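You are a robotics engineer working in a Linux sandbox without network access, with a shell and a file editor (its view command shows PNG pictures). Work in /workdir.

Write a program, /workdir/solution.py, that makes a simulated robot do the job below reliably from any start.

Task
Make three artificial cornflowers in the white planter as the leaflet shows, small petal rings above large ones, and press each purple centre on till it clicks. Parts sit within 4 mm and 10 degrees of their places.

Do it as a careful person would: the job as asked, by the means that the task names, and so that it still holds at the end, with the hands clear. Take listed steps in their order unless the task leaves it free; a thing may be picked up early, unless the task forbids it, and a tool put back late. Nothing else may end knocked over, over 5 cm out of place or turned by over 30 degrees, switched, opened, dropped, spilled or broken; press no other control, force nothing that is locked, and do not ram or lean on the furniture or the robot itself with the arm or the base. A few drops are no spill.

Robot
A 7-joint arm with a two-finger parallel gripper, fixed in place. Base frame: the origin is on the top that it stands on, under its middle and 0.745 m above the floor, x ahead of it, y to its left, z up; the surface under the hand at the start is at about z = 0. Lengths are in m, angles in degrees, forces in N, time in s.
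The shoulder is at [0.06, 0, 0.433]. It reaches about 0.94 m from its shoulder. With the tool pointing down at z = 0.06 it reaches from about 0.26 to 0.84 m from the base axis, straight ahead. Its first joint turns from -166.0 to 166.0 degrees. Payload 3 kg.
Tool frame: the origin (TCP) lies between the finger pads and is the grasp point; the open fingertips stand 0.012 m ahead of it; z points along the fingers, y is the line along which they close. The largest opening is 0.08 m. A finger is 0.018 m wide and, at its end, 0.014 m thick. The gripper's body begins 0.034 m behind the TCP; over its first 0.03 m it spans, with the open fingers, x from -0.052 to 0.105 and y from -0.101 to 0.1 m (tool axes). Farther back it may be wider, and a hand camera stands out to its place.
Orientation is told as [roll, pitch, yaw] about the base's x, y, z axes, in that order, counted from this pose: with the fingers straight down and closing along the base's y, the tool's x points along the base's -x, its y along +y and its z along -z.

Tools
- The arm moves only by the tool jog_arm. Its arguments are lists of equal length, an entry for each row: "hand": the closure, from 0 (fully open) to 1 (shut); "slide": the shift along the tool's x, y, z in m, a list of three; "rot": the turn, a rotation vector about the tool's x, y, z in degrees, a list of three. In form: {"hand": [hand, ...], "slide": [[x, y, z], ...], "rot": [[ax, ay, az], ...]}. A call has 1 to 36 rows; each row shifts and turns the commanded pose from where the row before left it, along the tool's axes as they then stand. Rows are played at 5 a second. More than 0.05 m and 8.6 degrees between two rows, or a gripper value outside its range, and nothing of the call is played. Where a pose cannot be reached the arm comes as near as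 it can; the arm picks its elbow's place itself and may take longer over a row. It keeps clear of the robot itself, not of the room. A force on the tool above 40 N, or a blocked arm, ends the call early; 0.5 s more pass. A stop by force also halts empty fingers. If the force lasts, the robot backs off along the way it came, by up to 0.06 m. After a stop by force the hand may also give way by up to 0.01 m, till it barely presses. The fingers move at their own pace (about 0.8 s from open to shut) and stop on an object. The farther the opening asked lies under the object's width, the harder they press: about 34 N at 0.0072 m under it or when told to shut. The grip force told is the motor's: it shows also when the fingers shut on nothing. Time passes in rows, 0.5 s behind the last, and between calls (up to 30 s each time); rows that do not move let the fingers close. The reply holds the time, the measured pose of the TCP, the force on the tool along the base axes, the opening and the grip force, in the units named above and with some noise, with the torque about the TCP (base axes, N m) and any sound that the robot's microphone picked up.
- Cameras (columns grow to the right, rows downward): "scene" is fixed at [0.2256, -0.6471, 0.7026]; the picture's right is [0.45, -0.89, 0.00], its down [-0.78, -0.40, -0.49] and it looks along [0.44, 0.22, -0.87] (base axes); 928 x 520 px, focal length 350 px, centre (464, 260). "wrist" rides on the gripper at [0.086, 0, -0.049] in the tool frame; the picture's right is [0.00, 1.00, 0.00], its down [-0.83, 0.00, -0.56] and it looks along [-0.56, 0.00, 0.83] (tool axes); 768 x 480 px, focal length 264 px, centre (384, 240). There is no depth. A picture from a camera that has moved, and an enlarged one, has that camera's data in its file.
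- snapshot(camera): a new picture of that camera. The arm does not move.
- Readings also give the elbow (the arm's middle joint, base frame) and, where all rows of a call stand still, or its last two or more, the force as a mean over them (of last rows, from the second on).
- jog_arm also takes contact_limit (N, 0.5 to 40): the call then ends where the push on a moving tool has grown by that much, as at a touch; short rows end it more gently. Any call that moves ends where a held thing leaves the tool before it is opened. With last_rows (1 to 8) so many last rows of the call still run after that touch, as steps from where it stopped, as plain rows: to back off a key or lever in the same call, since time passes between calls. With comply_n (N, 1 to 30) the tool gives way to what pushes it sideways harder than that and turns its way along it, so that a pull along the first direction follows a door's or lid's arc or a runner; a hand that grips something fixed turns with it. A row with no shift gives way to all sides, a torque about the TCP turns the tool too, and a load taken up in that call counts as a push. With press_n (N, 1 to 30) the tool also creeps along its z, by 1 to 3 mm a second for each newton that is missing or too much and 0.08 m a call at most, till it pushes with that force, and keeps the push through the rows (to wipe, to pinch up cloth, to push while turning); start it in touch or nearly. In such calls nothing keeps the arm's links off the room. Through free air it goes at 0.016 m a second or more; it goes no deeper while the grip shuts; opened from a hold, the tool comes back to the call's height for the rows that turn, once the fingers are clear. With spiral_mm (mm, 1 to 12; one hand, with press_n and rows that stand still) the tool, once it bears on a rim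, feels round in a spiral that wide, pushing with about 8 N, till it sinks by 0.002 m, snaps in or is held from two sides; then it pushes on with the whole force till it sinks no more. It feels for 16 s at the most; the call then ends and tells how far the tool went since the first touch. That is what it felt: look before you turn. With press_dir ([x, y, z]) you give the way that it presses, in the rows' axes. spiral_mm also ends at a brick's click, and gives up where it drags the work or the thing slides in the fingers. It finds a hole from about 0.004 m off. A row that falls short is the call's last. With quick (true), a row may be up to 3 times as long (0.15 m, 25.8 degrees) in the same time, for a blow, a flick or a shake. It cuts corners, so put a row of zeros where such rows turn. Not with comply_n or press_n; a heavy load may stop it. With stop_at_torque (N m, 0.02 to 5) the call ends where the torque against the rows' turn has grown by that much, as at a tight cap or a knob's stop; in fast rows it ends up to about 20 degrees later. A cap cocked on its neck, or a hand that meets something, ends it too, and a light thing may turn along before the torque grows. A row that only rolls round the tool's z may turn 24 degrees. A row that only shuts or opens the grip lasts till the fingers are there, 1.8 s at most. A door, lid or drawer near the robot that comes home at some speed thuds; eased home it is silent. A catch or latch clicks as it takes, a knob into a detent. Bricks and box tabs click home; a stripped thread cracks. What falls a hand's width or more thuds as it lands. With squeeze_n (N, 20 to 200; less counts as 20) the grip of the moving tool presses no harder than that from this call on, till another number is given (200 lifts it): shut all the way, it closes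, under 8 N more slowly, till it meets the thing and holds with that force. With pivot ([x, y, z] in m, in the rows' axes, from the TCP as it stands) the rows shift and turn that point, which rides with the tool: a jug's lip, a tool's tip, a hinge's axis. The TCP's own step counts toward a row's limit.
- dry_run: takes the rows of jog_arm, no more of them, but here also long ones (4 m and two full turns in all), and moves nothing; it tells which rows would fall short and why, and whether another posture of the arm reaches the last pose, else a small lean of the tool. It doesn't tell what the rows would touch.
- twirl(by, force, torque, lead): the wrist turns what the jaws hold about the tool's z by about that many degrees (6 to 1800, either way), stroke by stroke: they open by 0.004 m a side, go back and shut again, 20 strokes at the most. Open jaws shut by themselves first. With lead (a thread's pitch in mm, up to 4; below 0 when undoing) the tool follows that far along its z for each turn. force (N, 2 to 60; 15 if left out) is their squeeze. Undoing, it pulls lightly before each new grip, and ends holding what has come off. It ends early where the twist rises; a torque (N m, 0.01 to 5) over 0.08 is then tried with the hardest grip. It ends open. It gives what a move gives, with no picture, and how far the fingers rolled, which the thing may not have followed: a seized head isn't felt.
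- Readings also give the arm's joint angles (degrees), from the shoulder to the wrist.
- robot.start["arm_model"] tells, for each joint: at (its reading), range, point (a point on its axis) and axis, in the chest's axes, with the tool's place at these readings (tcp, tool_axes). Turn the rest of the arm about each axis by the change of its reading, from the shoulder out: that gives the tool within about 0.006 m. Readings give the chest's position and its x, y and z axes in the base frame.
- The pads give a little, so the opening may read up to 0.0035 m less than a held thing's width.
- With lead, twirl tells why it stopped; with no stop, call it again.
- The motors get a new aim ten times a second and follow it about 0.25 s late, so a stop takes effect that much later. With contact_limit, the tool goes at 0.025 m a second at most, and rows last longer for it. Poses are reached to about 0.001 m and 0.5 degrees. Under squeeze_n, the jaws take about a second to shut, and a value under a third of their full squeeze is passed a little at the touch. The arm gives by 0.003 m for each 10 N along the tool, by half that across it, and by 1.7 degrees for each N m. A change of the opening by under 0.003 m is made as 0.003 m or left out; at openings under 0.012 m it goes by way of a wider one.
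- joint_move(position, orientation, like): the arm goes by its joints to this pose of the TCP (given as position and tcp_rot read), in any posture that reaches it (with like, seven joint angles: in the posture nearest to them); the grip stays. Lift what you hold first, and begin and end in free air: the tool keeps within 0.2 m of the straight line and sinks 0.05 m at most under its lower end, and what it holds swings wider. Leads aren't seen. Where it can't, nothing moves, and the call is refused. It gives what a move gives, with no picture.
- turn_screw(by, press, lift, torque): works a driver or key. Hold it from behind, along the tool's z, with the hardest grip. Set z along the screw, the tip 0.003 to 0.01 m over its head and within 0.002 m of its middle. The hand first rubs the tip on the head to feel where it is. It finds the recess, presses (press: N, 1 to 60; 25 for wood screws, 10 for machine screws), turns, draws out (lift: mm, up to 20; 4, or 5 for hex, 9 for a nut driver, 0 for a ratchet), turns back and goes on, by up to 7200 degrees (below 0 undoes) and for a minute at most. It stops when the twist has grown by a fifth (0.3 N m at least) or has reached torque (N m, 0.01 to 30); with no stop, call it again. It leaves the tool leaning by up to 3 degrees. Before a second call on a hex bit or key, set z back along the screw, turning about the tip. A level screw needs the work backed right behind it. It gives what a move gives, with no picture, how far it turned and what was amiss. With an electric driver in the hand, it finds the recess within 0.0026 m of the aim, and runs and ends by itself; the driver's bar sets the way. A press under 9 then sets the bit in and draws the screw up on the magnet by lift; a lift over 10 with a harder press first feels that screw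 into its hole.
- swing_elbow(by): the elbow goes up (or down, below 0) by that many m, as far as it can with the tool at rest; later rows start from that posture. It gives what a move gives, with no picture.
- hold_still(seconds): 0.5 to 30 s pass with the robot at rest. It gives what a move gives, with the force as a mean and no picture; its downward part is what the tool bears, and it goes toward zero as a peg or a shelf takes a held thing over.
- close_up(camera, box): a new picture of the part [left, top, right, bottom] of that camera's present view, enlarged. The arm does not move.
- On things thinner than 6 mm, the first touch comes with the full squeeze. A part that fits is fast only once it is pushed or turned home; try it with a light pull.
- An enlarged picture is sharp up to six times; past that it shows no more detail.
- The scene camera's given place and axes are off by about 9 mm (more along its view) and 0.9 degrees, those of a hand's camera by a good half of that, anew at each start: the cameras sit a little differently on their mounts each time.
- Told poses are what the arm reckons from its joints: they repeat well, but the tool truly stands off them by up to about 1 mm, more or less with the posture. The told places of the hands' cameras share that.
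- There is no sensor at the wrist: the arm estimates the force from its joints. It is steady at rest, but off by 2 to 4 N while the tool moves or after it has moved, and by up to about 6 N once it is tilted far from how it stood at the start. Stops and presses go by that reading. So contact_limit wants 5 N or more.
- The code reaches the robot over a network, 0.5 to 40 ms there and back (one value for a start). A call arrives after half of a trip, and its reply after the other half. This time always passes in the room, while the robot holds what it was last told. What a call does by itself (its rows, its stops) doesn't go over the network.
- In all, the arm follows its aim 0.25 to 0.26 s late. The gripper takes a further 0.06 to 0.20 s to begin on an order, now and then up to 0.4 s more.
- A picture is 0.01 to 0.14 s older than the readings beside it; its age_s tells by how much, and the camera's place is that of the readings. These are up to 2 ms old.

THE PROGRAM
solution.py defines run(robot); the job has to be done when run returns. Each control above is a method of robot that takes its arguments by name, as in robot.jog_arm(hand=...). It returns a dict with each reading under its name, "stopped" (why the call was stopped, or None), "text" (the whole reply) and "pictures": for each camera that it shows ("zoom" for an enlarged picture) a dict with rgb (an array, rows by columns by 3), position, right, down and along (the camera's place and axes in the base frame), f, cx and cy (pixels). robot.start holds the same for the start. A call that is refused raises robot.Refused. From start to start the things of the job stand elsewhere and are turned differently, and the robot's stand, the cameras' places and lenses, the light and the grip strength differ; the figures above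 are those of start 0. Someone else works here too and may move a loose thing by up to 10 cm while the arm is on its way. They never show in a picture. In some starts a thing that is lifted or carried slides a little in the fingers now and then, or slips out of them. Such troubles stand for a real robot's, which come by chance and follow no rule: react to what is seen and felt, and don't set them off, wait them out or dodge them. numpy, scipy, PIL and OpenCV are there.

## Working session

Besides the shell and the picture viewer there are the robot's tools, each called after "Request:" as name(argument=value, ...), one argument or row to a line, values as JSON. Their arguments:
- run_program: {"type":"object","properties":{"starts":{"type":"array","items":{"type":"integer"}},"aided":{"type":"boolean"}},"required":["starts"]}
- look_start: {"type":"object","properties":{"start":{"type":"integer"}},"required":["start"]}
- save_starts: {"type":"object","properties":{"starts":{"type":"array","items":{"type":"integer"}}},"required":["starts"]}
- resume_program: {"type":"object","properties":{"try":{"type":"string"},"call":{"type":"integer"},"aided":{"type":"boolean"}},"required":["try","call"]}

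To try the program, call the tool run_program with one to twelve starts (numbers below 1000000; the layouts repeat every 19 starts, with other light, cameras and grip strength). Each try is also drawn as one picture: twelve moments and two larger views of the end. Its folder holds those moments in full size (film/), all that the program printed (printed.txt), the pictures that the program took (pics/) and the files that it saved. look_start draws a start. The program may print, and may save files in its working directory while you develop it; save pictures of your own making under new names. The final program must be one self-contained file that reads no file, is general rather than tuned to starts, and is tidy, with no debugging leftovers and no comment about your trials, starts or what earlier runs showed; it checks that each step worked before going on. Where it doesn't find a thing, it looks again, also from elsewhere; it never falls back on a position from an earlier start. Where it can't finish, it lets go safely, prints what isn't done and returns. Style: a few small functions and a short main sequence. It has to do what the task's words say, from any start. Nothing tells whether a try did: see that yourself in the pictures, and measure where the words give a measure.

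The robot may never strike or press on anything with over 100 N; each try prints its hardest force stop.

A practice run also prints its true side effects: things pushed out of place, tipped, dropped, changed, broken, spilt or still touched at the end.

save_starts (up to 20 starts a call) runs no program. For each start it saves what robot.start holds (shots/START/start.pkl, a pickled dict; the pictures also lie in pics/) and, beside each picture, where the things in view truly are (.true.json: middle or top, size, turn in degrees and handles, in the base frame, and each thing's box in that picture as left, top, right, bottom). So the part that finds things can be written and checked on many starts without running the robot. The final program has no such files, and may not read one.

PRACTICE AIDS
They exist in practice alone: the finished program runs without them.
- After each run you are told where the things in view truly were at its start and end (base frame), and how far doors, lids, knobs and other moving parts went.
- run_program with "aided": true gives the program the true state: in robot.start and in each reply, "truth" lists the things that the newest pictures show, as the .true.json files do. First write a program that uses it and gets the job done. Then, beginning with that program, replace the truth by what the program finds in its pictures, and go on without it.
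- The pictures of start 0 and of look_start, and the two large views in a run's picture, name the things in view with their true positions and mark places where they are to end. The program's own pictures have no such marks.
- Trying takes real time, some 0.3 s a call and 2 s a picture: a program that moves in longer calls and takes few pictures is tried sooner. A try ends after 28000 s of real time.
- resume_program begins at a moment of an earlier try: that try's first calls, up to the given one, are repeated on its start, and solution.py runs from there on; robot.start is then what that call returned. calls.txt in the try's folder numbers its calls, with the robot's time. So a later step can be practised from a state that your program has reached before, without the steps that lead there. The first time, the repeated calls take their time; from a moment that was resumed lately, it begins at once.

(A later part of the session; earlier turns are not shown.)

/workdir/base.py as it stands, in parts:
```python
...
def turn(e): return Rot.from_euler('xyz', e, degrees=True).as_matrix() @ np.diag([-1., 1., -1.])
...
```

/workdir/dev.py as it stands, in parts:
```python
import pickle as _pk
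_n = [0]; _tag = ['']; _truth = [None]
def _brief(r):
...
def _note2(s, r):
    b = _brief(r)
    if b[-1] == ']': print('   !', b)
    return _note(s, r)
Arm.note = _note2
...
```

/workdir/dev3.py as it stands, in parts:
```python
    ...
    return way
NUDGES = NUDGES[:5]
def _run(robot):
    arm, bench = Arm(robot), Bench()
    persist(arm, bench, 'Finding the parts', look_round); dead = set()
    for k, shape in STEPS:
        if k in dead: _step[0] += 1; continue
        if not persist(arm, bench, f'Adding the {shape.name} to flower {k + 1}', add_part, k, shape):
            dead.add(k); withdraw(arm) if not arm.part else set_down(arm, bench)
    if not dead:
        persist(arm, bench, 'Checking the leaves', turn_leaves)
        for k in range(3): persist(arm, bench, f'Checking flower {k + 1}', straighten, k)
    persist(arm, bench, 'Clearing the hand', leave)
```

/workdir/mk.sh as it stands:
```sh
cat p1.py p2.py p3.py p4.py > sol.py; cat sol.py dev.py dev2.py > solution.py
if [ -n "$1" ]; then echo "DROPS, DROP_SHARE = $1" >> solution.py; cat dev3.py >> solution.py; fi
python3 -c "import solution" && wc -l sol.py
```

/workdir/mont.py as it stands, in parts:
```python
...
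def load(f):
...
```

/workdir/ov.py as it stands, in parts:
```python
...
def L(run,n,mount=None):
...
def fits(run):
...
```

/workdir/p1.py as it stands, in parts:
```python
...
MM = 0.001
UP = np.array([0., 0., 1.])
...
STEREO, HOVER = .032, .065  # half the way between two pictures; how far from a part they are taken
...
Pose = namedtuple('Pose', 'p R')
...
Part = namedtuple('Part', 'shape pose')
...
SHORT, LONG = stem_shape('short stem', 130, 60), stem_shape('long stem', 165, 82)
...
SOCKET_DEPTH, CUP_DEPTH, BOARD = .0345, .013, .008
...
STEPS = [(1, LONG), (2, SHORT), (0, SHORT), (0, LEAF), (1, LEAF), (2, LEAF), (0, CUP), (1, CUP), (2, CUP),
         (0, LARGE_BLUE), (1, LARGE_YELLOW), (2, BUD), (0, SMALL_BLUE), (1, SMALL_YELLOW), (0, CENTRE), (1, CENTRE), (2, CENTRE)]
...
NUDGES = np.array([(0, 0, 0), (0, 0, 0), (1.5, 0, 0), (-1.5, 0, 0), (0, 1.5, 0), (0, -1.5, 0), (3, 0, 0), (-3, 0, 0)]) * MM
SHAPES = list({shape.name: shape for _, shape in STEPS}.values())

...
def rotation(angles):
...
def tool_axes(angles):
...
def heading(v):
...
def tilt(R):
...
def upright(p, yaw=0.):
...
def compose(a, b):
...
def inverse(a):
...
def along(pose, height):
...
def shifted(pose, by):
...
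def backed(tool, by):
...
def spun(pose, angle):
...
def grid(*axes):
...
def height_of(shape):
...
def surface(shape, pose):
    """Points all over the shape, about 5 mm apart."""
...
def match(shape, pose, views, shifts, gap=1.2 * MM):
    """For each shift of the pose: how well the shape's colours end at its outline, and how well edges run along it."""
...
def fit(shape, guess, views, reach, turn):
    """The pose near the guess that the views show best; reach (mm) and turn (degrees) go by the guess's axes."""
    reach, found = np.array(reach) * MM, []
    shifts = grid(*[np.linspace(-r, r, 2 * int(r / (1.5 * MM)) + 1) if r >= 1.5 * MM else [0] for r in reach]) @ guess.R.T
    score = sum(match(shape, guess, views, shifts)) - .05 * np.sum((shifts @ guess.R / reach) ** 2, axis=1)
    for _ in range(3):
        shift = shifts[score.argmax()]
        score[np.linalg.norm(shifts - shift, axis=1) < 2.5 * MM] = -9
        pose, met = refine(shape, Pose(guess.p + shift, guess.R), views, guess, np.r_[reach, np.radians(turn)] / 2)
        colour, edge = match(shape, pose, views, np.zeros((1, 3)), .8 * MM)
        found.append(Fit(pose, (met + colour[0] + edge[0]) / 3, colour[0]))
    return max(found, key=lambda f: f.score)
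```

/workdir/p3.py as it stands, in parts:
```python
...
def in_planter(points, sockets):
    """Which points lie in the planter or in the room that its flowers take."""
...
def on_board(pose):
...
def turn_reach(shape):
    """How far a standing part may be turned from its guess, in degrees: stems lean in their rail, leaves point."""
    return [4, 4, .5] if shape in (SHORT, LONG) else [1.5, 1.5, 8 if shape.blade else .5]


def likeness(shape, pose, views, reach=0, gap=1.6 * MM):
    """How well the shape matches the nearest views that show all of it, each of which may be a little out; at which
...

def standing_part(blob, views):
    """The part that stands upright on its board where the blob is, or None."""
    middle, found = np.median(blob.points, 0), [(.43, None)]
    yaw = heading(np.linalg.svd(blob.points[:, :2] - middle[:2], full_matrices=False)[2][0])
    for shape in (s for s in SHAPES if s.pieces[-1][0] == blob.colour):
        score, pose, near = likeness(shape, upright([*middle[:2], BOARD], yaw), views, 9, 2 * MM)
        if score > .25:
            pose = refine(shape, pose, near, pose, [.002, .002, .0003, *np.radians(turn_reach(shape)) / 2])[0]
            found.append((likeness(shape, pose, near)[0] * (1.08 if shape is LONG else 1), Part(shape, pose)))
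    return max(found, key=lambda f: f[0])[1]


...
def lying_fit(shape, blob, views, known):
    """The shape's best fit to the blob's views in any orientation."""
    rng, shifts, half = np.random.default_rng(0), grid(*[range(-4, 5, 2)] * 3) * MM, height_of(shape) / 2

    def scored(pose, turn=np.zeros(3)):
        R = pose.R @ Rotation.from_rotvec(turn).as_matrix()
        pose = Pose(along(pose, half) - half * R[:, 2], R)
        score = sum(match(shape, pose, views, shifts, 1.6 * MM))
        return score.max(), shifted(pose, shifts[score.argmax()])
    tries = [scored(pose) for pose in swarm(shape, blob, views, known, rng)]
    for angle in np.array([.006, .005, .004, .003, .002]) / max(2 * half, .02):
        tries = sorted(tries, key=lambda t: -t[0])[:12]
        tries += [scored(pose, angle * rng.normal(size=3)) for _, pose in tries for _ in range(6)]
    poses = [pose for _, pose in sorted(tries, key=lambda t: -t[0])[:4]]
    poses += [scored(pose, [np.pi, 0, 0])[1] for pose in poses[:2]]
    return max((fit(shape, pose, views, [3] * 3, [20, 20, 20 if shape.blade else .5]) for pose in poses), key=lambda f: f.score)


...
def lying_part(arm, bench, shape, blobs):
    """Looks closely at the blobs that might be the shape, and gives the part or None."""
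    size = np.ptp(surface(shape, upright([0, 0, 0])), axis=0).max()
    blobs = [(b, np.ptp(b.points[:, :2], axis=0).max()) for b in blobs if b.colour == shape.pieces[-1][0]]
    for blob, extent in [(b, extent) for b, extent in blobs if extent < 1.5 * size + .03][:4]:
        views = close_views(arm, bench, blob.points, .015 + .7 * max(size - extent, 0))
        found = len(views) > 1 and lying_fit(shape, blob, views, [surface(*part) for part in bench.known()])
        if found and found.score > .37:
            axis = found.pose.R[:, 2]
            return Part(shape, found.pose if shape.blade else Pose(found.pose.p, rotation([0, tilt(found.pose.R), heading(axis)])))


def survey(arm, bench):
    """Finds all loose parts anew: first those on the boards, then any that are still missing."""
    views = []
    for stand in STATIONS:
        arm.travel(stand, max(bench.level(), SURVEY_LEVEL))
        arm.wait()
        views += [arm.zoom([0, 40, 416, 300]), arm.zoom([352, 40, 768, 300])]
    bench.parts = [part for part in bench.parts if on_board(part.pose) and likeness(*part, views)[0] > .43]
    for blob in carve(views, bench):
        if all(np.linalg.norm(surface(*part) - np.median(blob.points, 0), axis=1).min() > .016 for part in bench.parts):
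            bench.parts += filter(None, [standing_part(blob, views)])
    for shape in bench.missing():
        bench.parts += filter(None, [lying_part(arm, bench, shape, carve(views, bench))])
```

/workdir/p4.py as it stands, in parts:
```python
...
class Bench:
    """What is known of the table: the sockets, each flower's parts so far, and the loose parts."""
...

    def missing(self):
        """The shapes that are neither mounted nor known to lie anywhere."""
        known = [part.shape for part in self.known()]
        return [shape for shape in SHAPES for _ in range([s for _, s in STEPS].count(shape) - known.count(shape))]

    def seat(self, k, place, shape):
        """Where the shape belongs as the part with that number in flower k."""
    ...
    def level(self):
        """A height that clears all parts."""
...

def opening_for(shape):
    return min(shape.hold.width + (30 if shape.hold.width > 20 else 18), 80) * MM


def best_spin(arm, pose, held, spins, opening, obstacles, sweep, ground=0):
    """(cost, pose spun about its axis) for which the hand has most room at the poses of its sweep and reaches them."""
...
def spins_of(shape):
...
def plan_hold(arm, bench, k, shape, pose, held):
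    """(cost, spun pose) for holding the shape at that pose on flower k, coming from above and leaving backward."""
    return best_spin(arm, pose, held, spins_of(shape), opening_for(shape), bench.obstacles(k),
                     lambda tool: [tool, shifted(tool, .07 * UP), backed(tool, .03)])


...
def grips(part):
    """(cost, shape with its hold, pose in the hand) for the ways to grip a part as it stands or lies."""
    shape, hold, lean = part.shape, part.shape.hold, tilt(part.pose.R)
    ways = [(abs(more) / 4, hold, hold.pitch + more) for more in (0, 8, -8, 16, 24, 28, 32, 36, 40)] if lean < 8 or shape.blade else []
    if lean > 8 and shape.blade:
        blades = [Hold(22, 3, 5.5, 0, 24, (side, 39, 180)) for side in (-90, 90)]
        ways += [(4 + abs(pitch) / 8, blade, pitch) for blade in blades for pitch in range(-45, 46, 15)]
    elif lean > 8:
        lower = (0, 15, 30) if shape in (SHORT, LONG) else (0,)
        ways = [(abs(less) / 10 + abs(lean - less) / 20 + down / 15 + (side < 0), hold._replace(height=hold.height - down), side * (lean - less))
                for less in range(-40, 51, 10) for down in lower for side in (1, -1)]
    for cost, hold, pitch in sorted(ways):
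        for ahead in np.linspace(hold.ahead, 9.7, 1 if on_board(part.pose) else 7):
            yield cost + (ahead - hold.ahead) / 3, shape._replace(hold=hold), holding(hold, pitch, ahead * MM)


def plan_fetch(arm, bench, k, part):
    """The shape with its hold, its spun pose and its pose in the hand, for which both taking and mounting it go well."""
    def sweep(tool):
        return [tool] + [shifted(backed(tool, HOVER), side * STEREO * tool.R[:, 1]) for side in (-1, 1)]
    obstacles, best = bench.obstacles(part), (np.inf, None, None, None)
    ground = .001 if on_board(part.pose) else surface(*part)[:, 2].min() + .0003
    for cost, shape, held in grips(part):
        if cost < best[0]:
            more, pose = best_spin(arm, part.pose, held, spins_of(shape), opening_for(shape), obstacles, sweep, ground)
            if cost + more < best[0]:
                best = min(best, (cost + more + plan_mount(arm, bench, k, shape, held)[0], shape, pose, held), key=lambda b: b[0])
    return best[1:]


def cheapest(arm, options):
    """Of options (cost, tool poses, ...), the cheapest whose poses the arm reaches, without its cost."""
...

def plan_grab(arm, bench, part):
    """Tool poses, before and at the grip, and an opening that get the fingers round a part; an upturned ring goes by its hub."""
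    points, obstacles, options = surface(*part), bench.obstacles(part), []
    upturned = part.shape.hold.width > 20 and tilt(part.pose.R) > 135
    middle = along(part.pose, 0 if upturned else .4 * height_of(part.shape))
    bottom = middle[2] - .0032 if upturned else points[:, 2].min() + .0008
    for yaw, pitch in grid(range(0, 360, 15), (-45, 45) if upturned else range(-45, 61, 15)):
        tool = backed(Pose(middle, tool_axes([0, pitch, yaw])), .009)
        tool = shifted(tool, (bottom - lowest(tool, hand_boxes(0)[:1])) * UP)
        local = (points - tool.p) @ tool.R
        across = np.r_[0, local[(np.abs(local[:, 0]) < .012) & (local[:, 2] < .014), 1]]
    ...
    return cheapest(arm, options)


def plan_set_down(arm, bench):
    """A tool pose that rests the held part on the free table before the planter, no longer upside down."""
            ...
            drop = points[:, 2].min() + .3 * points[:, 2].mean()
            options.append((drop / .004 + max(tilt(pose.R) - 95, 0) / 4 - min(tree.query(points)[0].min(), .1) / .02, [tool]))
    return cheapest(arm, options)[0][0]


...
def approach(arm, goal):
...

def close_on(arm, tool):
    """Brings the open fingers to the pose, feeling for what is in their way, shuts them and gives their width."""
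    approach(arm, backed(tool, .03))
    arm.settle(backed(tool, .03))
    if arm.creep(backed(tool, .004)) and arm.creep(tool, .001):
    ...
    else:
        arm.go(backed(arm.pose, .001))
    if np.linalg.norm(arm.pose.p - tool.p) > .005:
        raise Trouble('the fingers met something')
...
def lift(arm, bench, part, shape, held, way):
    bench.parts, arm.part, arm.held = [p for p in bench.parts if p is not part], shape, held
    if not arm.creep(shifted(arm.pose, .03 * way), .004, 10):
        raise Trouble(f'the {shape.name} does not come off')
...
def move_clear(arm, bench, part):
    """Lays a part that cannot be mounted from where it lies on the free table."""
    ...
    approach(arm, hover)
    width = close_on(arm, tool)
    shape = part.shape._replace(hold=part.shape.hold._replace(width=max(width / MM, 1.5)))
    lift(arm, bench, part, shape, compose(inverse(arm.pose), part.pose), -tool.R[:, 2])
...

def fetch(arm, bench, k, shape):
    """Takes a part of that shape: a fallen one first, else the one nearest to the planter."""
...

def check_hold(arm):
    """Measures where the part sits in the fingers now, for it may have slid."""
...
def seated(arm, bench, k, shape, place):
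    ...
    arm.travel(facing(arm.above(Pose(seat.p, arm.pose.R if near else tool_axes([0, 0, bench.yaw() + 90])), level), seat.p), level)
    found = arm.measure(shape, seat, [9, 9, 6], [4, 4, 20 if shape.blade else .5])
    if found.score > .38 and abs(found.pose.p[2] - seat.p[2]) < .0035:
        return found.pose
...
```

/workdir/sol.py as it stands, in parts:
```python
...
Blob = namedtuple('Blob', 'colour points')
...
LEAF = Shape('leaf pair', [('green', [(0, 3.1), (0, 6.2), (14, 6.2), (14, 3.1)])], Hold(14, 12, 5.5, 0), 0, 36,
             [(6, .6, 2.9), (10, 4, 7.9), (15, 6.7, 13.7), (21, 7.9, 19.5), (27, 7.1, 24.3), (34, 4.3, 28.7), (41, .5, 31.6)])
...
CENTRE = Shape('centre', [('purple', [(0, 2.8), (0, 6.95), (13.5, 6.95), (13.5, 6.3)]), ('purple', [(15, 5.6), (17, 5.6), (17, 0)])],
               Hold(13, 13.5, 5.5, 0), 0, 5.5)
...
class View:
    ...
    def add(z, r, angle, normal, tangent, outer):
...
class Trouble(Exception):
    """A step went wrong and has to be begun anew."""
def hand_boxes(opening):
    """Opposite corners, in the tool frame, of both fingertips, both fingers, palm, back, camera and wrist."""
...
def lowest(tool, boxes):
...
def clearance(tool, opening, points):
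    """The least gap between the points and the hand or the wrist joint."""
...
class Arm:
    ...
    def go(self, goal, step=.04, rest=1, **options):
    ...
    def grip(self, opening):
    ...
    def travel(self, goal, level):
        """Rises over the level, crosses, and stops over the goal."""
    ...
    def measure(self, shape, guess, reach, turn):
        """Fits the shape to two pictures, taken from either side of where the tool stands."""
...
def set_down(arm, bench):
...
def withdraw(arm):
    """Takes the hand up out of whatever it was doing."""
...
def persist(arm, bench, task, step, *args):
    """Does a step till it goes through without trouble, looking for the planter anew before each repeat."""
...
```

```bash
cd /workdir; python3 - <<'E'
import re
s=open('p1.py').read()
s=s.replace("""    score = sum(match(shape, guess, views, shifts)) - .05""","""    if turn[2] > 45:
        guess = max((spun(guess, spin) for spin in range(-90, 90, 5)), key=lambda g: sum(match(shape, g, views, shifts)).max())
    score = sum(match(shape, guess, views, shifts)) - .05""")
s=s.replace("SHAPES = list(","STEMS = SHORT, LONG\nSHAPES = list(")
open('p1.py','w').write(s)

s=open('p3.py').read()
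s=s.replace("shape in (SHORT, LONG)","shape in STEMS")
s=s.replace('''def standing_part(blob, views):
    """The part that stands upright on its board where the blob is, or None."""
    middle, found = np.median(blob.points, 0), [(.43, None)]
    yaw = heading(np.linalg.svd(blob.points[:, :2] - middle[:2], full_matrices=False)[2][0])
    for shape in (s for s in SHAPES if s.pieces[-1][0] == blob.colour):
        score, pose, near = likeness(shape, upright([*middle[:2], BOARD], yaw), views, 9, 2 * MM)
''','''def standing_at(blob):
    """An upright pose on the board, in the blob's middle and along its length."""
    middle = np.median(blob.points[:, :2], 0)
    return upright([*middle, BOARD], heading(np.linalg.svd(blob.points[:, :2] - middle, full_matrices=False)[2][0]))


def standing_part(blob, views):
    """The part that stands upright on its board where the blob is, or None."""
    found = [(.45, None)]
    for shape in (s for s in SHAPES if s.pieces[-1][0] == blob.colour):
        score, pose, near = likeness(shape, standing_at(blob), views, 9, 2 * MM)
''')
s=s.replace("likeness(*part, views)[0] > .43]","likeness(*part, views)[0] > .45]")
s=s.replace('''    return max((fit(shape, pose, views, [3] * 3, [20, 20, 20 if shape.blade else .5]) for pose in poses), key=lambda f: f.score)
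''','''    fallen = max((fit(shape, pose, views, [3] * 3, [20, 20, 20 if shape.blade else .5]) for pose in poses), key=lambda f: f.score)
    standing = fit(shape, standing_at(blob), views, [10, 10, 1], turn_reach(shape))
    return fallen if fallen.score > standing.score + .03 else standing
''')
s=s.replace('''            axis = found.pose.R[:, 2]
            return Part(shape, found.pose if shape.blade else Pose(found.pose.p, rotation([0, tilt(found.pose.R), heading(axis)])))
''','''            p, R = found.pose
            return Part(shape, Pose(p, R if shape.blade else rotation([0, tilt(R), heading(R[:, 2])])))
''')
open('p3.py','w').write(s)

s=open('p4.py').read()
s=s.replace('''def opening_for(shape):
    return min(shape.hold.width + (30 if shape.hold.width > 20 else 18), 80) * MM
''','''def opening_for(shape, tight=False):
    return min(shape.hold.width + (30 if shape.hold.width > 20 else 18) - 8 * tight, 80) * MM
''')
s=s.replace('''    return best_spin(arm, pose, held, spins_of(shape), opening_for(shape), bench.obstacles(k),''','''    return best_spin(arm, pose, held, spins_of(shape), opening_for(shape), bench.obstacles(k),''')
s=s.replace('''        lower = (0, 15, 30) if shape in (SHORT, LONG) else (0,)
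        ways = [(abs(less) / 10 + abs(lean - less) / 20 + down / 15 + (side < 0), hold._replace(height=hold.height - down), side * (lean - less))
                for less in range(-40, 51, 10) for down in lower for side in (1, -1)]
''','''        heights = range(shape.seat + 20, hold.height + 18, 10) if shape.name in (SHORT.name, LONG.name) else [hold.height]
        ways = [(abs(less) / 10 + abs(lean - less) / 20 + abs(height - hold.height) / 25 + (side < 0),
                 hold._replace(height=height), side * (lean - less)) for less, height, side in grid(range(-40, 51, 10), heights, (1, -1))]
'''.replace("shape.name in (SHORT.name, LONG.name)","shape in STEMS"))
s=s.replace('''    obstacles, best = bench.obstacles(part), (np.inf, None, None, None)
    ground = .001 if on_board(part.pose) else surface(*part)[:, 2].min() + .0003
''','''    obstacles, best, fallen = bench.obstacles(part), (np.inf, None, None, None), not on_board(part.pose)
    ground = surface(*part)[:, 2].min() + .0003 if fallen else .001
''')
s=s.replace("spins_of(shape), opening_for(shape), obstacles, sweep, ground)","spins_of(shape), opening_for(shape, fallen), obstacles, sweep, ground)")
a=s.index('def plan_grab'); b=s.index('def plan_set_down')
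s=s[:a]+'''def grabs(part):
    """(cost, tool pose) for the ways to get the fingers round a part; a stem goes anywhere, an upturned ring by its hub."""
    (shape, pose), length = part, height_of(part.shape)
    upturned = shape.hold.width > 20 and tilt(pose.R) > 135
    heights = [0] if upturned else np.arange(.008, length - .005, .01) if shape in STEMS else [.4 * length]
    pitches = (-45, 45) if upturned else (0,) if shape in STEMS else range(-45, 61, 15)
    ground = pose.p[2] - .0032 if upturned else surface(*part)[:, 2].min() + .0008
    for height, yaw, pitch in grid(heights, heading(pose.R[:, 2]) + np.arange(0, 360, 15), pitches):
        tool = backed(Pose(along(pose, height), tool_axes([0, pitch, yaw])), .009)
        bottom = max(ground, along(pose, height)[2] - .012)
        yield abs(pitch) / 30 + abs(height / length - .4), shifted(tool, (bottom - lowest(tool, hand_boxes(0)[:1])) * UP)


def plan_grab(arm, bench, part):
    """Tool poses, before and at the grip, and an opening for taking a part anyhow."""
    points, obstacles, options = surface(*part), bench.obstacles(part), []
    for cost, tool in grabs(part):
        local = (points - tool.p) @ tool.R
        across = np.r_[0, local[(np.abs(local[:, 0]) < .012) & (local[:, 2] < .014), 1]]
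        tool, opening = shifted(tool, (across.min() + across.max()) / 2 * tool.R[:, 1]), np.ptp(across) + .01
        room = min(clearance(backed(tool, back), opening, obstacles) for back in (0, .03, HOVER))
        if opening < (.045 if part.shape in STEMS else .08) and room > .001:
            options.append((cost + max(.012 - room, 0) / .004 + opening / .01, [backed(tool, HOVER), tool], opening))
    return cheapest(arm, options)


'''+s[b:]
s=s.replace("min(tree.query(points)[0].min(), .1) / .02, [tool]))","min(tree.query(points)[0].min(), .1) / .02,\n                            [tool, shifted(tool, bench.level() * UP)]))")
open('p4.py','w').write(s)
E
bash mk.sh
cat > t33.py <<'E'
from ov import *
import time,sys
class R: start=pickle.load(open('shots/0/start.pkl','rb'))
arm=Arm(R); b=Bench(); b.sockets,P=pickle.load(open('bench26.pk','rb')); S={s.name:s for s in SHAPES}
b.parts=[Part(S[n],Pose(*p)) for n,p in P]
rs=np.random.RandomState(int(sys.argv[1])); import matplotlib; matplotlib.use('Agg'); import matplotlib.pyplot as plt
plt.figure(figsize=(11,7)); O=b.obstacles(); plt.plot(*O[O[:,2]<.06,:2].T,'k,')
def can(pt):
    if plan_fetch(arm,b,k,pt)[1] is not None: return 'd'
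    try:
        (_,tool),o=plan_grab(arm,b,pt); arm.part,arm.held=pt.shape,compose(inverse(tool),pt.pose); plan_set_down(arm,b); r='g'
    except Trouble: r='x' if not arm.part else 's'
    arm.part=None; return r
for k,sh in STEPS[:3]:
    part=min([p for p in b.parts if p.shape is sh],key=lambda p: np.linalg.norm(p.pose.p - b.sockets[1])); t0=time.time()
    b.parts=[p for p in b.parts if p is not part]; res=''
    while len(res)<14:
        yaw=rs.uniform(0,360); Rr=rotation([0,92,yaw])
        xy=part.pose.p[:2]+rs.uniform(0,1)*(b.sockets[k][:2]+[0,-.06]-part.pose.p[:2])+rs.normal(size=2)*.02
        p=Pose(np.r_[xy,0],Rr); p=shifted(p,-.02*Rr[:,2]); m=along(p,height_of(sh)/2)
        p=shifted(p,((.008 if m[0]<.25 and m[1]<-.23 else 0)-surface(sh,p)[:,2].min())*UP); Q=surface(sh,p)
        if cKDTree(b.obstacles()).query(Q)[0].min()<.003 or Q[:,1].max()>-.2 or in_planter(Q,b.sockets).any(): continue
        pt=Part(sh,p); r=can(pt)
        if r=='x':
            keep=b.parts; b.parts=[q for q in keep if q.shape in STEMS]; r='n' if can(pt)!='x' else 'x'; b.parts=keep
        res+=r; plt.plot(*np.array([p.p,along(p,height_of(sh))])[:,:2].T,dict(d='g',g='b',x='r',s='m',n='y')[r]); plt.plot(*p.p[:2],'k.')
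    print(k,sh.name,res,round(time.time()-t0))
    b.stacks[k].append(sh)
plt.axis('equal'); plt.axis([-.05,.65,-.6,-.1]); plt.tight_layout(); plt.savefig(f'v/s{sys.argv[1]}.png',dpi=80)
E
(python3 t33.py 1 > a.txt 2>&1 &); timeout 560 python3 t33.py 2; sleep 10; cat a.txt
```

```text
1204 sol.py
Traceback (most recent call last):
  File "/workdir/t33.py", line 6, in <module>
    rs=np.random.RandomState(int(sys.argv[1])); import matplotlib; matplotlib.use('Agg'); import matplotlib.pyplot as plt
                                                ^^^^^^^^^^^^^^^^^
ModuleNotFoundError: No module named 'matplotlib'Traceback (most recent call last):
  File "/workdir/t33.py", line 6, in <module>
    rs=np.random.RandomState(int(sys.argv[1])); import matplotlib; matplotlib.use('Agg'); import matplotlib.pyplot as plt
                                                ^^^^^^^^^^^^^^^^^
ModuleNotFoundError: No module named 'matplotlib'
```

```bash
cd /workdir; python3 - <<'E'
s=open('t33.py').read()
s=s.replace("; import matplotlib; matplotlib.use('Agg'); import matplotlib.pyplot as plt","; im=np.full((500,760,3),255,'u1'); px=lambda p:(int((p[0]+.05)*1000),int((-.1-p[1])*1000))")
s=s.replace("plt.figure(figsize=(11,7)); O=b.obstacles(); plt.plot(*O[O[:,2]<.06,:2].T,'k,')","O=b.obstacles(); [cv2.circle(im,px(o),1,(90,90,90)) for o in O[O[:,2]<.06]]")
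s=s.replace("plt.plot(*np.array([p.p,along(p,height_of(sh))])[:,:2].T,dict(d='g',g='b',x='r',s='m',n='y')[r]); plt.plot(*p.p[:2],'k.')","cv2.line(im,px(p.p),px(along(p,height_of(sh))),dict(d=(0,160,0),g=(255,0,0),x=(0,0,255),s=(255,0,255),n=(0,200,230))[r],2); cv2.circle(im,px(p.p),3,0,-1)")
s=s[:s.index("plt.axis('equal')")]+"cv2.imwrite(f'v/s{sys.argv[1]}.png',im)\n"
open('t33.py','w').write(s)
E
(python3 t33.py 1 > a.txt 2>&1 &); timeout 560 python3 t33.py 2; sleep 15; cat a.txt; python3 -c "
import cv2,numpy as np
cv2.imwrite('v/a.png',np.minimum(cv2.imread('v/s1.png'),cv2.imread('v/s2.png')))"
```

```text
1 long stem xxngxggdngxxgg 50
2 short stem ggdggggdggxggg 43
0 short stem gdggdgddddggdd 28
1 long stem ddxxxxxxdgxxxn 43
2 short stem xxggxngggggggg 47
0 short stem dngggggxdgxggg 44
```

View /workdir/v/a.png

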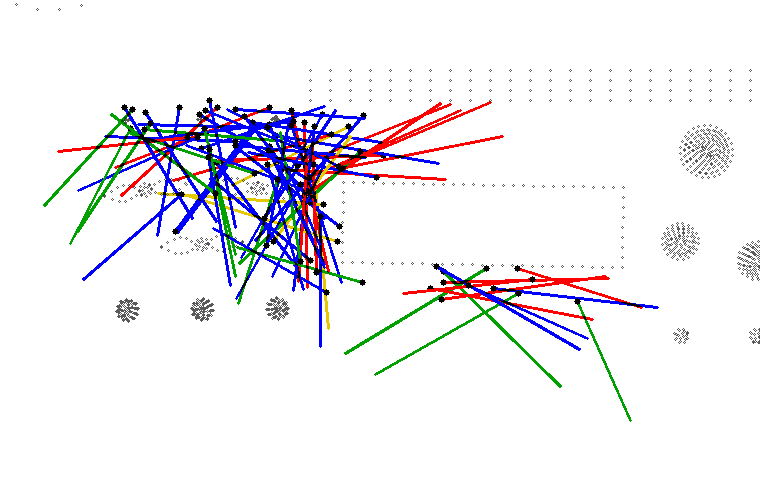

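```bash
cd /workdir; python3 - <<'E'
s=open('p4.py').read()
s=s.replace('''def close_on(arm, tool):
    """Brings the open fingers to the pose, feeling for what is in their way, shuts them and gives their width."""
    approach(arm, backed(tool, .03))
''','''def close_on(arm, tool, part):
    """Brings the open fingers to the pose, for a fallen stem on till they touch, shuts them and gives their width."""
    tool = backed(tool, -.0025 if part.shape in STEMS and not on_board(part.pose) else 0)
    approach(arm, backed(tool, .03))
''')
s=s.replace("        arm.go(backed(arm.pose, .001))\n    if np.linalg.norm(arm.pose.p - tool.p) > .005:","        arm.go(backed(arm.pose, .0006))\n    if np.linalg.norm(arm.pose.p - tool.p) > .006:")
s=s.replace("width = close_on(arm, tool)\n","width = close_on(arm, tool, part)\n")
s=s.replace("        close_on(arm, tool)\n","        close_on(arm, tool, Part(CENTRE, pose))\n")
a=s.index('def fetch'); b=s.index('def check_hold')
s=s[:a]+'''def choose(arm, bench, k, shape):
    """A part of that shape and the plan for taking it: a fallen one first, else the one nearest to the planter."""
    parts = [part for part in bench.parts if part.shape is shape]
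    parts.sort(key=lambda part: on_board(part.pose) + np.linalg.norm(part.pose.p - bench.sockets[1]))
    if not parts:
        raise Trouble(f'no {shape.name} is to be seen')
    for part in parts:
        gripped, pose, held = plan_fetch(arm, bench, k, part)
        if gripped:
            return part, gripped, pose, held
    move_clear(arm, bench, parts[0])
    raise Trouble(f'the {shape.name} lay awkwardly and had to be moved')


def fetch(arm, bench, k, shape, doubtful=True):
    """Takes a part of that shape; one that does not clearly stand on its board is first looked at from all round."""
    part, gripped, guess, held = choose(arm, bench, k, shape)
    hover, width, standing = backed(compose(guess, inverse(held)), HOVER), gripped.hold.width * MM, on_board(guess)
    arm.grip(opening_for(gripped, not standing))
    arm.travel(hover, bench.level())
    approach(arm, hover)
    room = ([10, 10, 2], turn_reach(shape)) if standing else ([5] * 3, [4, 4, 4 if shape.blade else .5])
    found = arm.measure(shape, guess, *room)
    if doubtful and standing and found.score < .53:
        bench.remove(part)
        part = lying_part(arm, bench, shape, [Blob(shape.pieces[-1][0], surface(*part))])
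        if part:
            bench.parts.append(part)
            return fetch(arm, bench, k, shape, False)
    if found.score < .37 or not part:
        raise Trouble(f'the {shape.name} is not where it was')
    if abs(close_on(arm, compose(found.pose, inverse(held)), part) - width) > np.clip(.12 * width, .0025, .0045):
        raise Trouble(f'the {shape.name} is not gripped well')
    x, _, z = compose(inverse(arm.pose), found.pose).p
    lift(arm, bench, part, gripped, Pose(np.array([x, held.p[1], z]), held.R), found.pose.R[:, 2] if standing else UP)


'''+s[b:]
s=s.replace('''    bench.parts, arm.part, arm.held = [p for p in bench.parts if p is not part], shape, held
''','''    bench.remove(part)
    arm.part, arm.held = shape, held
''')
s=s.replace('''    def missing(self):''','''    def remove(self, part):
        self.parts = [other for other in self.parts if other is not part]

    def missing(self):''')
s=s.replace('''    found = arm.measure(shape, seat, [9, 9, 6], [4, 4, 20 if shape.blade else .5])
    if found.score > .38 and abs(found.pose.p[2] - seat.p[2]) < .0035:''','''    found = arm.measure(shape, seat, [9, 9, 6], [4, 4, 90 if shape.blade else .5])
    if found.score > .39 + 8 * np.linalg.norm(found.pose.p - seat.p) and abs(found.pose.p[2] - seat.p[2]) < .0035:''')
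open('p4.py','w').write(s)
E
bash mk.sh; cat > t34.py <<'E'
from ov import *
import sys,time
v=[]
for r in sorted(sum([glob.glob(f'runs/{p}*') for p in sys.argv[1:]],[])):
    r=r[5:]
    try: F=fits(r)
    except Exception: continue
    for d in F:
        if tuple(d['reach'])==(9,9,6) and d['shape'].name=='leaf pair' and d['score']<.54:
            g=d['guess']; C=[L(r,n) for n in d['n']]; t0=time.time(); f=fit(LEAF,g,[c[1] for c in C],[9,9,6],[4,4,90]); e=g.R.T@(f.pose.p-g.p)*1000
            T=[t for t in C[0][0]['truth'] or [] if 'leaf' in t['name']]; t=min(T,key=lambda t:np.linalg.norm(t['centre']-along(g,.016))) if T else None
            there=t and np.linalg.norm(t['centre']-along(g,.016))<.006
            print(r,d['n'][0],there,f"{d['score']:.2f} -> {f.score:.2f}",e.round(1),there and round((t['yaw']-heading(f.pose.R[:,0])+90)%180-90),f'{time.time()-t0:.0f}s')
E
python3 t34.py 016_start42 017_start34 017_start31 021_start48; grep -h "got" runs/01[567]*/printed.txt runs/021*/printed.txt | grep -o "w=[0-9.]*" | sort | uniq -c | awk '{printf "%s(%s) ",$2,$1}'
```

```text
1222 sol.py
016_start42 58 False 0.28 -> 0.31 [ 1.3 -0.9 -2.1] False 2s
016_start42 98 False 0.30 -> 0.31 [ 0.3  1.1 -0.7] False 2s
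016_start42 138 False 0.30 -> 0.31 [ 1.   1.4 -0.9] False 2s
016_start42 178 False 0.30 -> 0.30 [ 0.1  0.8 -0.4] False 2s
016_start42 218 False 0.29 -> 0.33 [ 0.4 -0.1  1.8] False 2s
017_start31 61 True 0.37 -> 0.62 [ 0.7  0.2 -2.8] 0 2s
017_start31 65 True 0.41 -> 0.80 [ 0.4  0.4 -1.9] 0 2s
017_start31 74 True 0.37 -> 0.60 [ 0.8  0.7 -2.8] 0 2s
017_start31 78 True 0.39 -> 0.74 [ 0.1  0.5 -1.1] -1 2s
017_start34 61 True 0.42 -> 0.64 [ 0.4  0.4 -0.8] 0 2s
017_start34 76 False 0.32 -> 0.34 [ 1.   0.5 -1.8] False 2s
017_start34 101 False 0.31 -> 0.34 [ 0.4  0.3 -0.2] False 2s
017_start34 131 False 0.30 -> 0.34 [ 0.2 -0.1  0.8] False 2s
017_start34 161 False 0.33 -> 0.33 [ 0.2  0.4 -0.1] False 2s
017_start34 191 False 0.31 -> 0.33 [ 0.4  0.3 -0.2] False 2s
017_start34 221 False 0.31 -> 0.34 [ 1.2  1.2 -2.3] False 2s
017_start34 251 False 0.32 -> 0.33 [ 1.1  0.6 -1.5] False 2s
021_start48 605 True 0.33 -> 0.59 [-0.2 -1.6  0.1] 1 2s
021_start48 609 True 0.32 -> 0.54 [-0.2 -1.9  0.5] 1 2s
021_start48 672 True 0.31 -> 0.54 [-0.3 -1.9  0.7] 1 2s
021_start48 752 True 0.29 -> 0.44 [ 0.4 -2.  -1.4] 0 2s
021_start48 756 False 0.21 -> 0.22 [ 0.3  4.9 -4.4] False 2s
021_start48 807 False 0.21 -> 0.24 [ 3.5 -1.6  2.3] False 2s
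021_start48 858 False 0.21 -> 0.23 [ 3.6 -1.3  0.5] False 2s
021_start48 921 False 0.21 -> 0.22 [ 4.  -0.9 -0.5] False 2s
w=0.0039(1) w=0.0041(1) w=0.0043(2) w=0.0047(1) w=0.0048(14) w=0.0049(9) w=0.005(13) w=0.0051(15) w=0.0052(16) w=0.0053(27) w=0.0054(14) w=0.0055(12) w=0.0056(2) w=0.0117(9) w=0.0118(22) w=0.0119(16) w=0.012(6) w=0.0131(1) w=0.0132(15) w=0.0133(20) w=0.0134(2) w=0.0135(1) w=0.0165(1) w=0.037(1) w=0.0371(1) w=0.0377(1) w=0.0381(4) w=0.0382(2) w=0.0383(1) w=0.0384(2) w=0.0385(4) w=0.0386(10) w=0.0389(1) w=0.0395(1) w=0.0396(4) w=0.0397(9) w=0.0398(2) w=0.04(1) w=0.0542(1) w=0.0545(4) w=0.0546(5) w=0.0547(1) w=0.0548(4) w=0.0549(6) w=0.055(6) w=0.0551(2) w=0.0559(1) 
```

```bash
cd /workdir; python3 - <<'E'
s=open('dev.py').read()
s=s.replace("    b = _brief(r)\n","    b = _brief(r)\n    if r['time_s'] > _CAP[0]: raise RuntimeError('time cap')\n").replace("_n = [0];","_CAP = [3200]; _n = [0];")
open('dev.py','w').write(s)
s=open('dev3.py').read()
s=s.replace("    for k, shape in STEPS:\n","    for k, shape in STEPS[:LAST]:\n").replace("            dead.add(k); withdraw(arm) if not arm.part else set_down(arm, bench)\n","            dead.add(k); persist(arm, bench, 'Clearing', leave)\n").replace("    if not dead:","    if not dead and LAST > 16:")
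s=s.replace("NUDGES = NUDGES[:5]","NUDGES = NUDGES[:4]")
open('dev3.py','w').write(s)
s=open('mk.sh').read().replace("DROPS, DROP_SHARE =","DROPS, DROP_SHARE, LAST =")
open('mk.sh','w').write(s)
E
bash mk.sh '[[0,2],[1,2]], .8, 3'
```

```text
1222 sol.py
```

Request:
run_program(
  starts=[50,51,52,53],
  aided=true,
)

```text
start 50: the program ran to its end; ended at 882 s after 584 calls; force stops 0; side effects: none; picture: runs/022_start50/film.png
truly, at the start (base frame, m): flower planter middle [0.425, -0.345, 0.029], turned 22.0 degrees; short flower stem middle [0.137, -0.241, 0.073], turned -3.0 degrees; leaf pair middle [0.077, -0.308, 0.024], turned 5.0 degrees; flower cup middle [0.052, -0.427, 0.033], turned -3.0 degrees; large blue petal ring middle [0.766, -0.252, 0.015], turned 0.0 degrees; small blue petal ring middle [0.629, -0.34, 0.016], turned 0.0 degrees; long flower stem middle [0.209, -0.247, 0.091], turned -3.0 degrees; leaf pair middle [0.189, -0.314, 0.024], turned -9.0 degrees; flower cup middle [0.127, -0.431, 0.033], turned -3.0 degrees; large yellow petal ring middle [0.656, -0.252, 0.015], turned 0.0 degrees; small yellow petal ring middle [0.781, -0.34, 0.016], turned 0.0 degrees; short flower stem middle [0.062, -0.237, 0.073], turned -3.0 degrees; leaf pair middle [0.13, -0.366, 0.024], turned 0.0 degrees; flower cup middle [0.202, -0.435, 0.033], turned -3.0 degrees; pink bud ring middle [0.706, -0.36, 0.02], turned 0.0 degrees; flower centre middle [0.63, -0.435, 0.017], turned 0.0 degrees
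truly, at the end (base frame, m): flower planter middle [0.427, -0.347, 0.029], turned 23.0 degrees; short flower stem middle [0.512, -0.311, 0.085], turned 37.0 degrees; leaf pair middle [0.078, -0.308, 0.024], turned 5.0 degrees; flower cup middle [0.052, -0.427, 0.033], turned -3.0 degrees; large blue petal ring middle [0.766, -0.252, 0.015], turned 0.0 degrees; small blue petal ring middle [0.629, -0.34, 0.016], turned 0.0 degrees; long flower stem middle [0.262, -0.309, 0.005], turned 169.0 degrees; leaf pair middle [0.189, -0.314, 0.024], turned -8.0 degrees; flower cup middle [0.127, -0.431, 0.033], turned -3.0 degrees; large yellow petal ring middle [0.656, -0.252, 0.015], turned 0.0 degrees; small yellow petal ring middle [0.781, -0.34, 0.016], turned 0.0 degrees; short flower stem middle [0.178, -0.245, 0.035], turned -9.0 degrees; leaf pair middle [0.131, -0.366, 0.024], turned 0.0 degrees; flower cup middle [0.202, -0.435, 0.033], turned -3.0 degrees; pink bud ring middle [0.706, -0.36, 0.02], turned 0.0 degrees; flower centre middle [0.63, -0.435, 0.017], turned 0.0 degrees
  0.0007 -0.0012  0.0011]
  fit stem tip [154, 155] at [ 0.3414 -0.384   0.1497] d=[ 1.4 -5.5  0.1] tilt=0.5 s=0.21 c=0.05
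  lying 13s long stem 426 [174, 175, 176, 177, 178, 179] mid=[ 0.2621 -0.3076  0.0047] tilt=89 s=0.82 true [([0.262, -0.309, 0.005], 88)]
  survey 35s 15 missing ['short stem'] [('long stem', [0.277, -0.226, 0.003])]
Adding the short stem to flower 1: no short stem is to be seen.
  planter [[0.34, -0.3786, 0.0541], [0.4252, -0.3439, 0.0541], [0.5104, -0.3093, 0.0541]] [ 0.0019  0.0028 -0.0058  0.0007 -0.0012  0.0011]
  fit stem tip [182, 183] at [ 0.3411 -0.385   0.1488] d=[ 1.2 -6.4 -0.8] tilt=0.6 s=0.24 c=0.05
  lying 15s long stem 426 [202, 203, 204, 205, 206, 207] mid=[ 0.2616 -0.3076  0.0042] tilt=89 s=0.80 true [([0.262, -0.309, 0.005], 88)]
  survey 38s 15 missing ['short stem'] [('long stem', [0.276, -0.226, 0.002])]
Adding the short stem to flower 1: no short stem is to be seen.
Not done: Adding the short stem to flower 1, and what depends on it.
mem 388

start 51: the program ran to its end; ended at 1405 s after 777 calls; force stops 0; side effects: none; picture: runs/022_start51/film.png
truly, at the start (base frame, m): flower planter middle [0.419, -0.317, 0.029], turned 5.0 degrees; short flower stem middle [0.14, -0.234, 0.073], turned -1.0 degrees; leaf pair middle [0.084, -0.303, 0.024], turned 7.0 degrees; flower cup middle [0.063, -0.423, 0.033], turned -1.0 degrees; large blue petal ring middle [0.76, -0.241, 0.015], turned 2.0 degrees; small blue petal ring middle [0.626, -0.333, 0.016], turned 2.0 degrees; long flower stem middle [0.213, -0.237, 0.091], turned -1.0 degrees; leaf pair middle [0.196, -0.304, 0.024], turned -7.0 degrees; flower cup middle [0.138, -0.424, 0.033], turned -1.0 degrees; large yellow petal ring middle [0.65, -0.245, 0.015], turned 2.0 degrees; small yellow petal ring middle [0.777, -0.329, 0.016], turned 2.0 degrees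; short flower stem middle [0.065, -0.233, 0.073], turned -1.0 degrees; leaf pair middle [0.139, -0.359, 0.024], turned 2.0 degrees; flower cup middle [0.213, -0.424, 0.033], turned -1.0 degrees; pink bud ring middle [0.703, -0.351, 0.02], turned 2.0 degrees; flower centre middle [0.629, -0.428, 0.017], turned 2.0 degrees
truly, at the end (base frame, m): flower planter middle [0.419, -0.317, 0.029], turned 5.0 degrees; short flower stem middle [0.51, -0.308, 0.085], turned 30.0 degrees; leaf pair middle [0.086, -0.306, 0.024], turned 8.0 degrees; flower cup middle [0.066, -0.426, 0.033], turned 0.0 degrees; large blue petal ring middle [0.76, -0.241, 0.015], turned 2.0 degrees; small blue petal ring middle [0.626, -0.333, 0.016], turned 2.0 degrees; long flower stem middle [0.419, -0.317, 0.103], turned -39.0 degrees; leaf pair middle [0.222, -0.3, 0.015], turned -82.0 degrees; flower cup middle [0.141, -0.426, 0.033], turned 0.0 degrees; large yellow petal ring middle [0.65, -0.245, 0.015], turned 2.0 degrees; small yellow petal ring middle [0.777, -0.329, 0.016], turned 2.0 degrees; short flower stem middle [0.208, -0.278, 0.026], turned 10.0 degrees; leaf pair middle [0.146, -0.372, 0.024], turned -68.0 degrees; flower cup middle [0.216, -0.427, 0.033], turned 0.0 degrees; pink bud ring middle [0.703, -0.351, 0.02], turned 2.0 degrees; flower centre middle [0.629, -0.428, 0.017], turned 2.0 degrees
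leaf pair 146 [246, 247, 248] mid=[ 0.2216 -0.299   0.0148] tilt=86 s=0.65 true [([0.086, -0.306, 0.024], 0), ([0.222, -0.3, 0.015], 86), ([0.146, -0.372, 0.024], 41)]
  lying 10s leaf pair 360 [249, 250, 251, 252, 253] mid=[ 0.1464 -0.3715  0.0229] tilt=41 s=0.75 true [([0.086, -0.306, 0.024], 0), ([0.222, -0.3, 0.015], 86), ([0.146, -0.372, 0.024], 41)]
  lying 5s small yellow ring 171 [254, 255, 256] mid=[ 0.7762 -0.3276  0.0137] tilt=0 s=0.63 true [([0.777, -0.329, 0.016], 0)]
  survey 72s 15 missing [] [('short stem', [0.192, -0.339, 0.01]), ('leaf pair', [0.206, -0.301, 0.014]), ('leaf pair', [0.143, -0.362, 0.011])]
  fit short stem [257, 258] at [ 0.1905 -0.3393  0.0124] d=[-2.5  0.9 -0.3] tilt=77.6 s=0.67 c=0.73
   ! t=1397.4 p=[0.2229, -0.2257, 0.042] r=[0.1, 1.6, 74.2] j=[-66, 40, 18, 163, 31, -25, -155] w=0.0156 ['stopped in row 9: F']
Adding the short stem to flower 1: the fingers met something.
Not done: Adding the short stem to flower 1, and what depends on it.
mem 401

start 52: the program ran to its end; ended at 943 s after 616 calls; force stops 0; side effects: none; picture: runs/022_start52/film.png
truly, at the start (base frame, m): flower planter middle [0.407, -0.297, 0.029], turned 1.0 degrees; short flower stem middle [0.135, -0.245, 0.073], turned 0.0 degrees; leaf pair middle [0.079, -0.315, 0.024], turned 8.0 degrees; flower cup middle [0.06, -0.435, 0.033], turned 0.0 degrees; large blue petal ring middle [0.762, -0.239, 0.015], turned 4.0 degrees; small blue petal ring middle [0.632, -0.337, 0.016], turned 4.0 degrees; long flower stem middle [0.208, -0.248, 0.091], turned 0.0 degrees; leaf pair middle [0.191, -0.315, 0.024], turned -6.0 degrees; flower cup middle [0.135, -0.435, 0.033], turned 0.0 degrees; large yellow petal ring middle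 [0.652, -0.247, 0.015], turned 4.0 degrees; small yellow petal ring middle [0.783, -0.325, 0.016], turned 4.0 degrees; short flower stem middle [0.06, -0.245, 0.073], turned 0.0 degrees; leaf pair middle [0.135, -0.37, 0.024], turned 3.0 degrees; flower cup middle [0.21, -0.435, 0.033], turned 0.0 degrees; pink bud ring middle [0.71, -0.351, 0.02], turned 4.0 degrees; flower centre middle [0.64, -0.432, 0.017], turned 4.0 degrees
truly, at the end (base frame, m): flower planter middle [0.407, -0.297, 0.029], turned 1.0 degrees; short flower stem middle [0.259, -0.339, 0.005], turned 179.0 degrees; leaf pair middle [0.079, -0.315, 0.024], turned 8.0 degrees; flower cup middle [0.06, -0.435, 0.033], turned 0.0 degrees; large blue petal ring middle [0.762, -0.239, 0.015], turned 4.0 degrees; small blue petal ring middle [0.632, -0.337, 0.016], turned 4.0 degrees; long flower stem middle [0.408, -0.298, 0.103], turned 16.0 degrees; leaf pair middle [0.191, -0.315, 0.024], turned -6.0 degrees; flower cup middle [0.135, -0.435, 0.033], turned 0.0 degrees; large yellow petal ring middle [0.652, -0.247, 0.015], turned 4.0 degrees; small yellow petal ring middle [0.783, -0.325, 0.016], turned 4.0 degrees; short flower stem middle [0.06, -0.245, 0.073], turned 0.0 degrees; leaf pair middle [0.135, -0.37, 0.024], turned 3.0 degrees; flower cup middle [0.21, -0.435, 0.033], turned 0.0 degrees; pink bud ring middle [0.71, -0.351, 0.02], turned 4.0 degrees; flower centre middle [0.64, -0.432, 0.017], turned 4.0 degrees
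-0.396, 0.0215] r=[0.0, -9.5, 88.7] j=[-67, 42, 3, 133, 9, 14, -162] w=0.0154 ['stopped in row 9: F']
Adding the short stem to flower 1: the fingers met something.
  planter [[0.3152, -0.2983, 0.0545], [0.4072, -0.2967, 0.0545], [0.4992, -0.2951, 0.0545]] [-0.0003 -0.0027  0.0009 -0.0042 -0.0004  0.0043]
  fit stem tip [192, 193] at [ 0.3123 -0.3068  0.1513] d=[-3.  -8.5  1.2] tilt=0.5 s=0.24 c=0.02
  lying 15s short stem 413 [212, 213, 214, 215, 216] mid=[ 0.2586 -0.3381  0.0052] tilt=90 s=0.72 true [([0.259, -0.339, 0.005], 90), ([0.06, -0.245, 0.073], 0)]
  survey 30s 17 missing [] [('short stem', [0.26, -0.273, 0.005])]
  fit short stem [217, 218] at [ 0.2601 -0.2727  0.0037] d=[-1.7 -0.4 -0.4] tilt=89.5 s=0.59 c=0.52
   ! t=937.5 p=[0.2578, -0.3957, 0.0215] r=[0.1, -9.3, 88.8] j=[-66, 42, 2, 134, 11, 13, -163] w=0.0145 ['stopped in row 9: F']
Adding the short stem to flower 1: the fingers met something.
Not done: Adding the short stem to flower 1, and what depends on it.
mem 372

start 53: the program ran to its end; ended at 1130 s after 655 calls; force stops 0; side effects: none; picture: runs/022_start53/film.png
truly, at the start (base frame, m): flower planter middle [0.425, -0.354, 0.029], turned -6.0 degrees; short flower stem middle [0.135, -0.239, 0.073], turned 0.0 degrees; leaf pair middle [0.08, -0.309, 0.024], turned 8.0 degrees; flower cup middle [0.062, -0.429, 0.033], turned 0.0 degrees; large blue petal ring middle [0.762, -0.248, 0.015], turned 2.0 degrees; small blue petal ring middle [0.629, -0.342, 0.016], turned 2.0 degrees; long flower stem middle [0.208, -0.24, 0.091], turned 0.0 degrees; leaf pair middle [0.192, -0.308, 0.024], turned -6.0 degrees; flower cup middle [0.137, -0.429, 0.033], turned 0.0 degrees; large yellow petal ring middle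 [0.652, -0.253, 0.015], turned 2.0 degrees; small yellow petal ring middle [0.781, -0.336, 0.016], turned 2.0 degrees; short flower stem middle [0.06, -0.239, 0.073], turned 0.0 degrees; leaf pair middle [0.136, -0.364, 0.024], turned 3.0 degrees; flower cup middle [0.212, -0.428, 0.033], turned 0.0 degrees; pink bud ring middle [0.706, -0.359, 0.02], turned 2.0 degrees; flower centre middle [0.634, -0.437, 0.017], turned 2.0 degrees
truly, at the end (base frame, m): flower planter middle [0.425, -0.354, 0.029], turned -6.0 degrees; short flower stem middle [0.361, -0.448, 0.005], turned 29.0 degrees; leaf pair middle [0.079, -0.309, 0.024], turned 9.0 degrees; flower cup middle [0.061, -0.429, 0.033], turned 1.0 degrees; large blue petal ring middle [0.762, -0.248, 0.015], turned 2.0 degrees; small blue petal ring middle [0.629, -0.342, 0.016], turned 2.0 degrees; long flower stem middle [0.425, -0.354, 0.103], turned 9.0 degrees; leaf pair middle [0.183, -0.328, 0.015], turned 11.0 degrees; flower cup middle [0.136, -0.428, 0.033], turned 1.0 degrees; large yellow petal ring middle [0.652, -0.253, 0.015], turned 2.0 degrees; small yellow petal ring middle [0.781, -0.336, 0.016], turned 2.0 degrees; short flower stem middle [0.517, -0.363, 0.085], turned -97.0 degrees; leaf pair middle [0.136, -0.363, 0.024], turned 4.0 degrees; flower cup middle [0.211, -0.428, 0.033], turned 1.0 degrees; pink bud ring middle [0.706, -0.359, 0.02], turned 2.0 degrees; flower centre middle [0.634, -0.437, 0.017], turned 2.0 degrees
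, up to 35 N', 'hardest press of base, trunk or arm so far: 47 N']
   ! t=1125.2 p=[0.3856, -0.495, 0.0152] r=[-0.2, 1.5, 119.1] j=[-57, 53, 0, 109, -1, 17, -175] w=0.015 ['the forearm leant on something, up to 41 N', 'hardest press of base, trunk or arm so far: 47 N', 'stopped in row 2: the arm was blocked (forearm on something outside)']
Adding the short stem to flower 1: the fingers met something.
Not done: Adding the short stem to flower 1, and what depends on it.
   ! t=1127.4 p=[0.3859, -0.4939, 0.3025] r=[-0.2, 1.4, 119.2] j=[-58, 16, 1, 118, 0, 44, -176] w=0.015 ['the forearm leant on something, up to 12 N', 'hardest press of base, trunk or arm so far: 47 N']
   ! t=1129.3 p=[0.4202, -0.3795, 0.36] r=[-0.1, 12.2, 90.1] j=[-47, -2, 2, 135, -14, 39, -125] w=0.015 ['hardest press of base, trunk or arm so far: 47 N']
   ! t=1130.2 p=[0.4199, -0.3799, 0.3597] r=[0.0, 12.1, 90.1] j=[-47, -2, 2, 135, -13, 39, -125] w=0.015 ['hardest press of base, trunk or arm so far: 47 N']
mem 386
```

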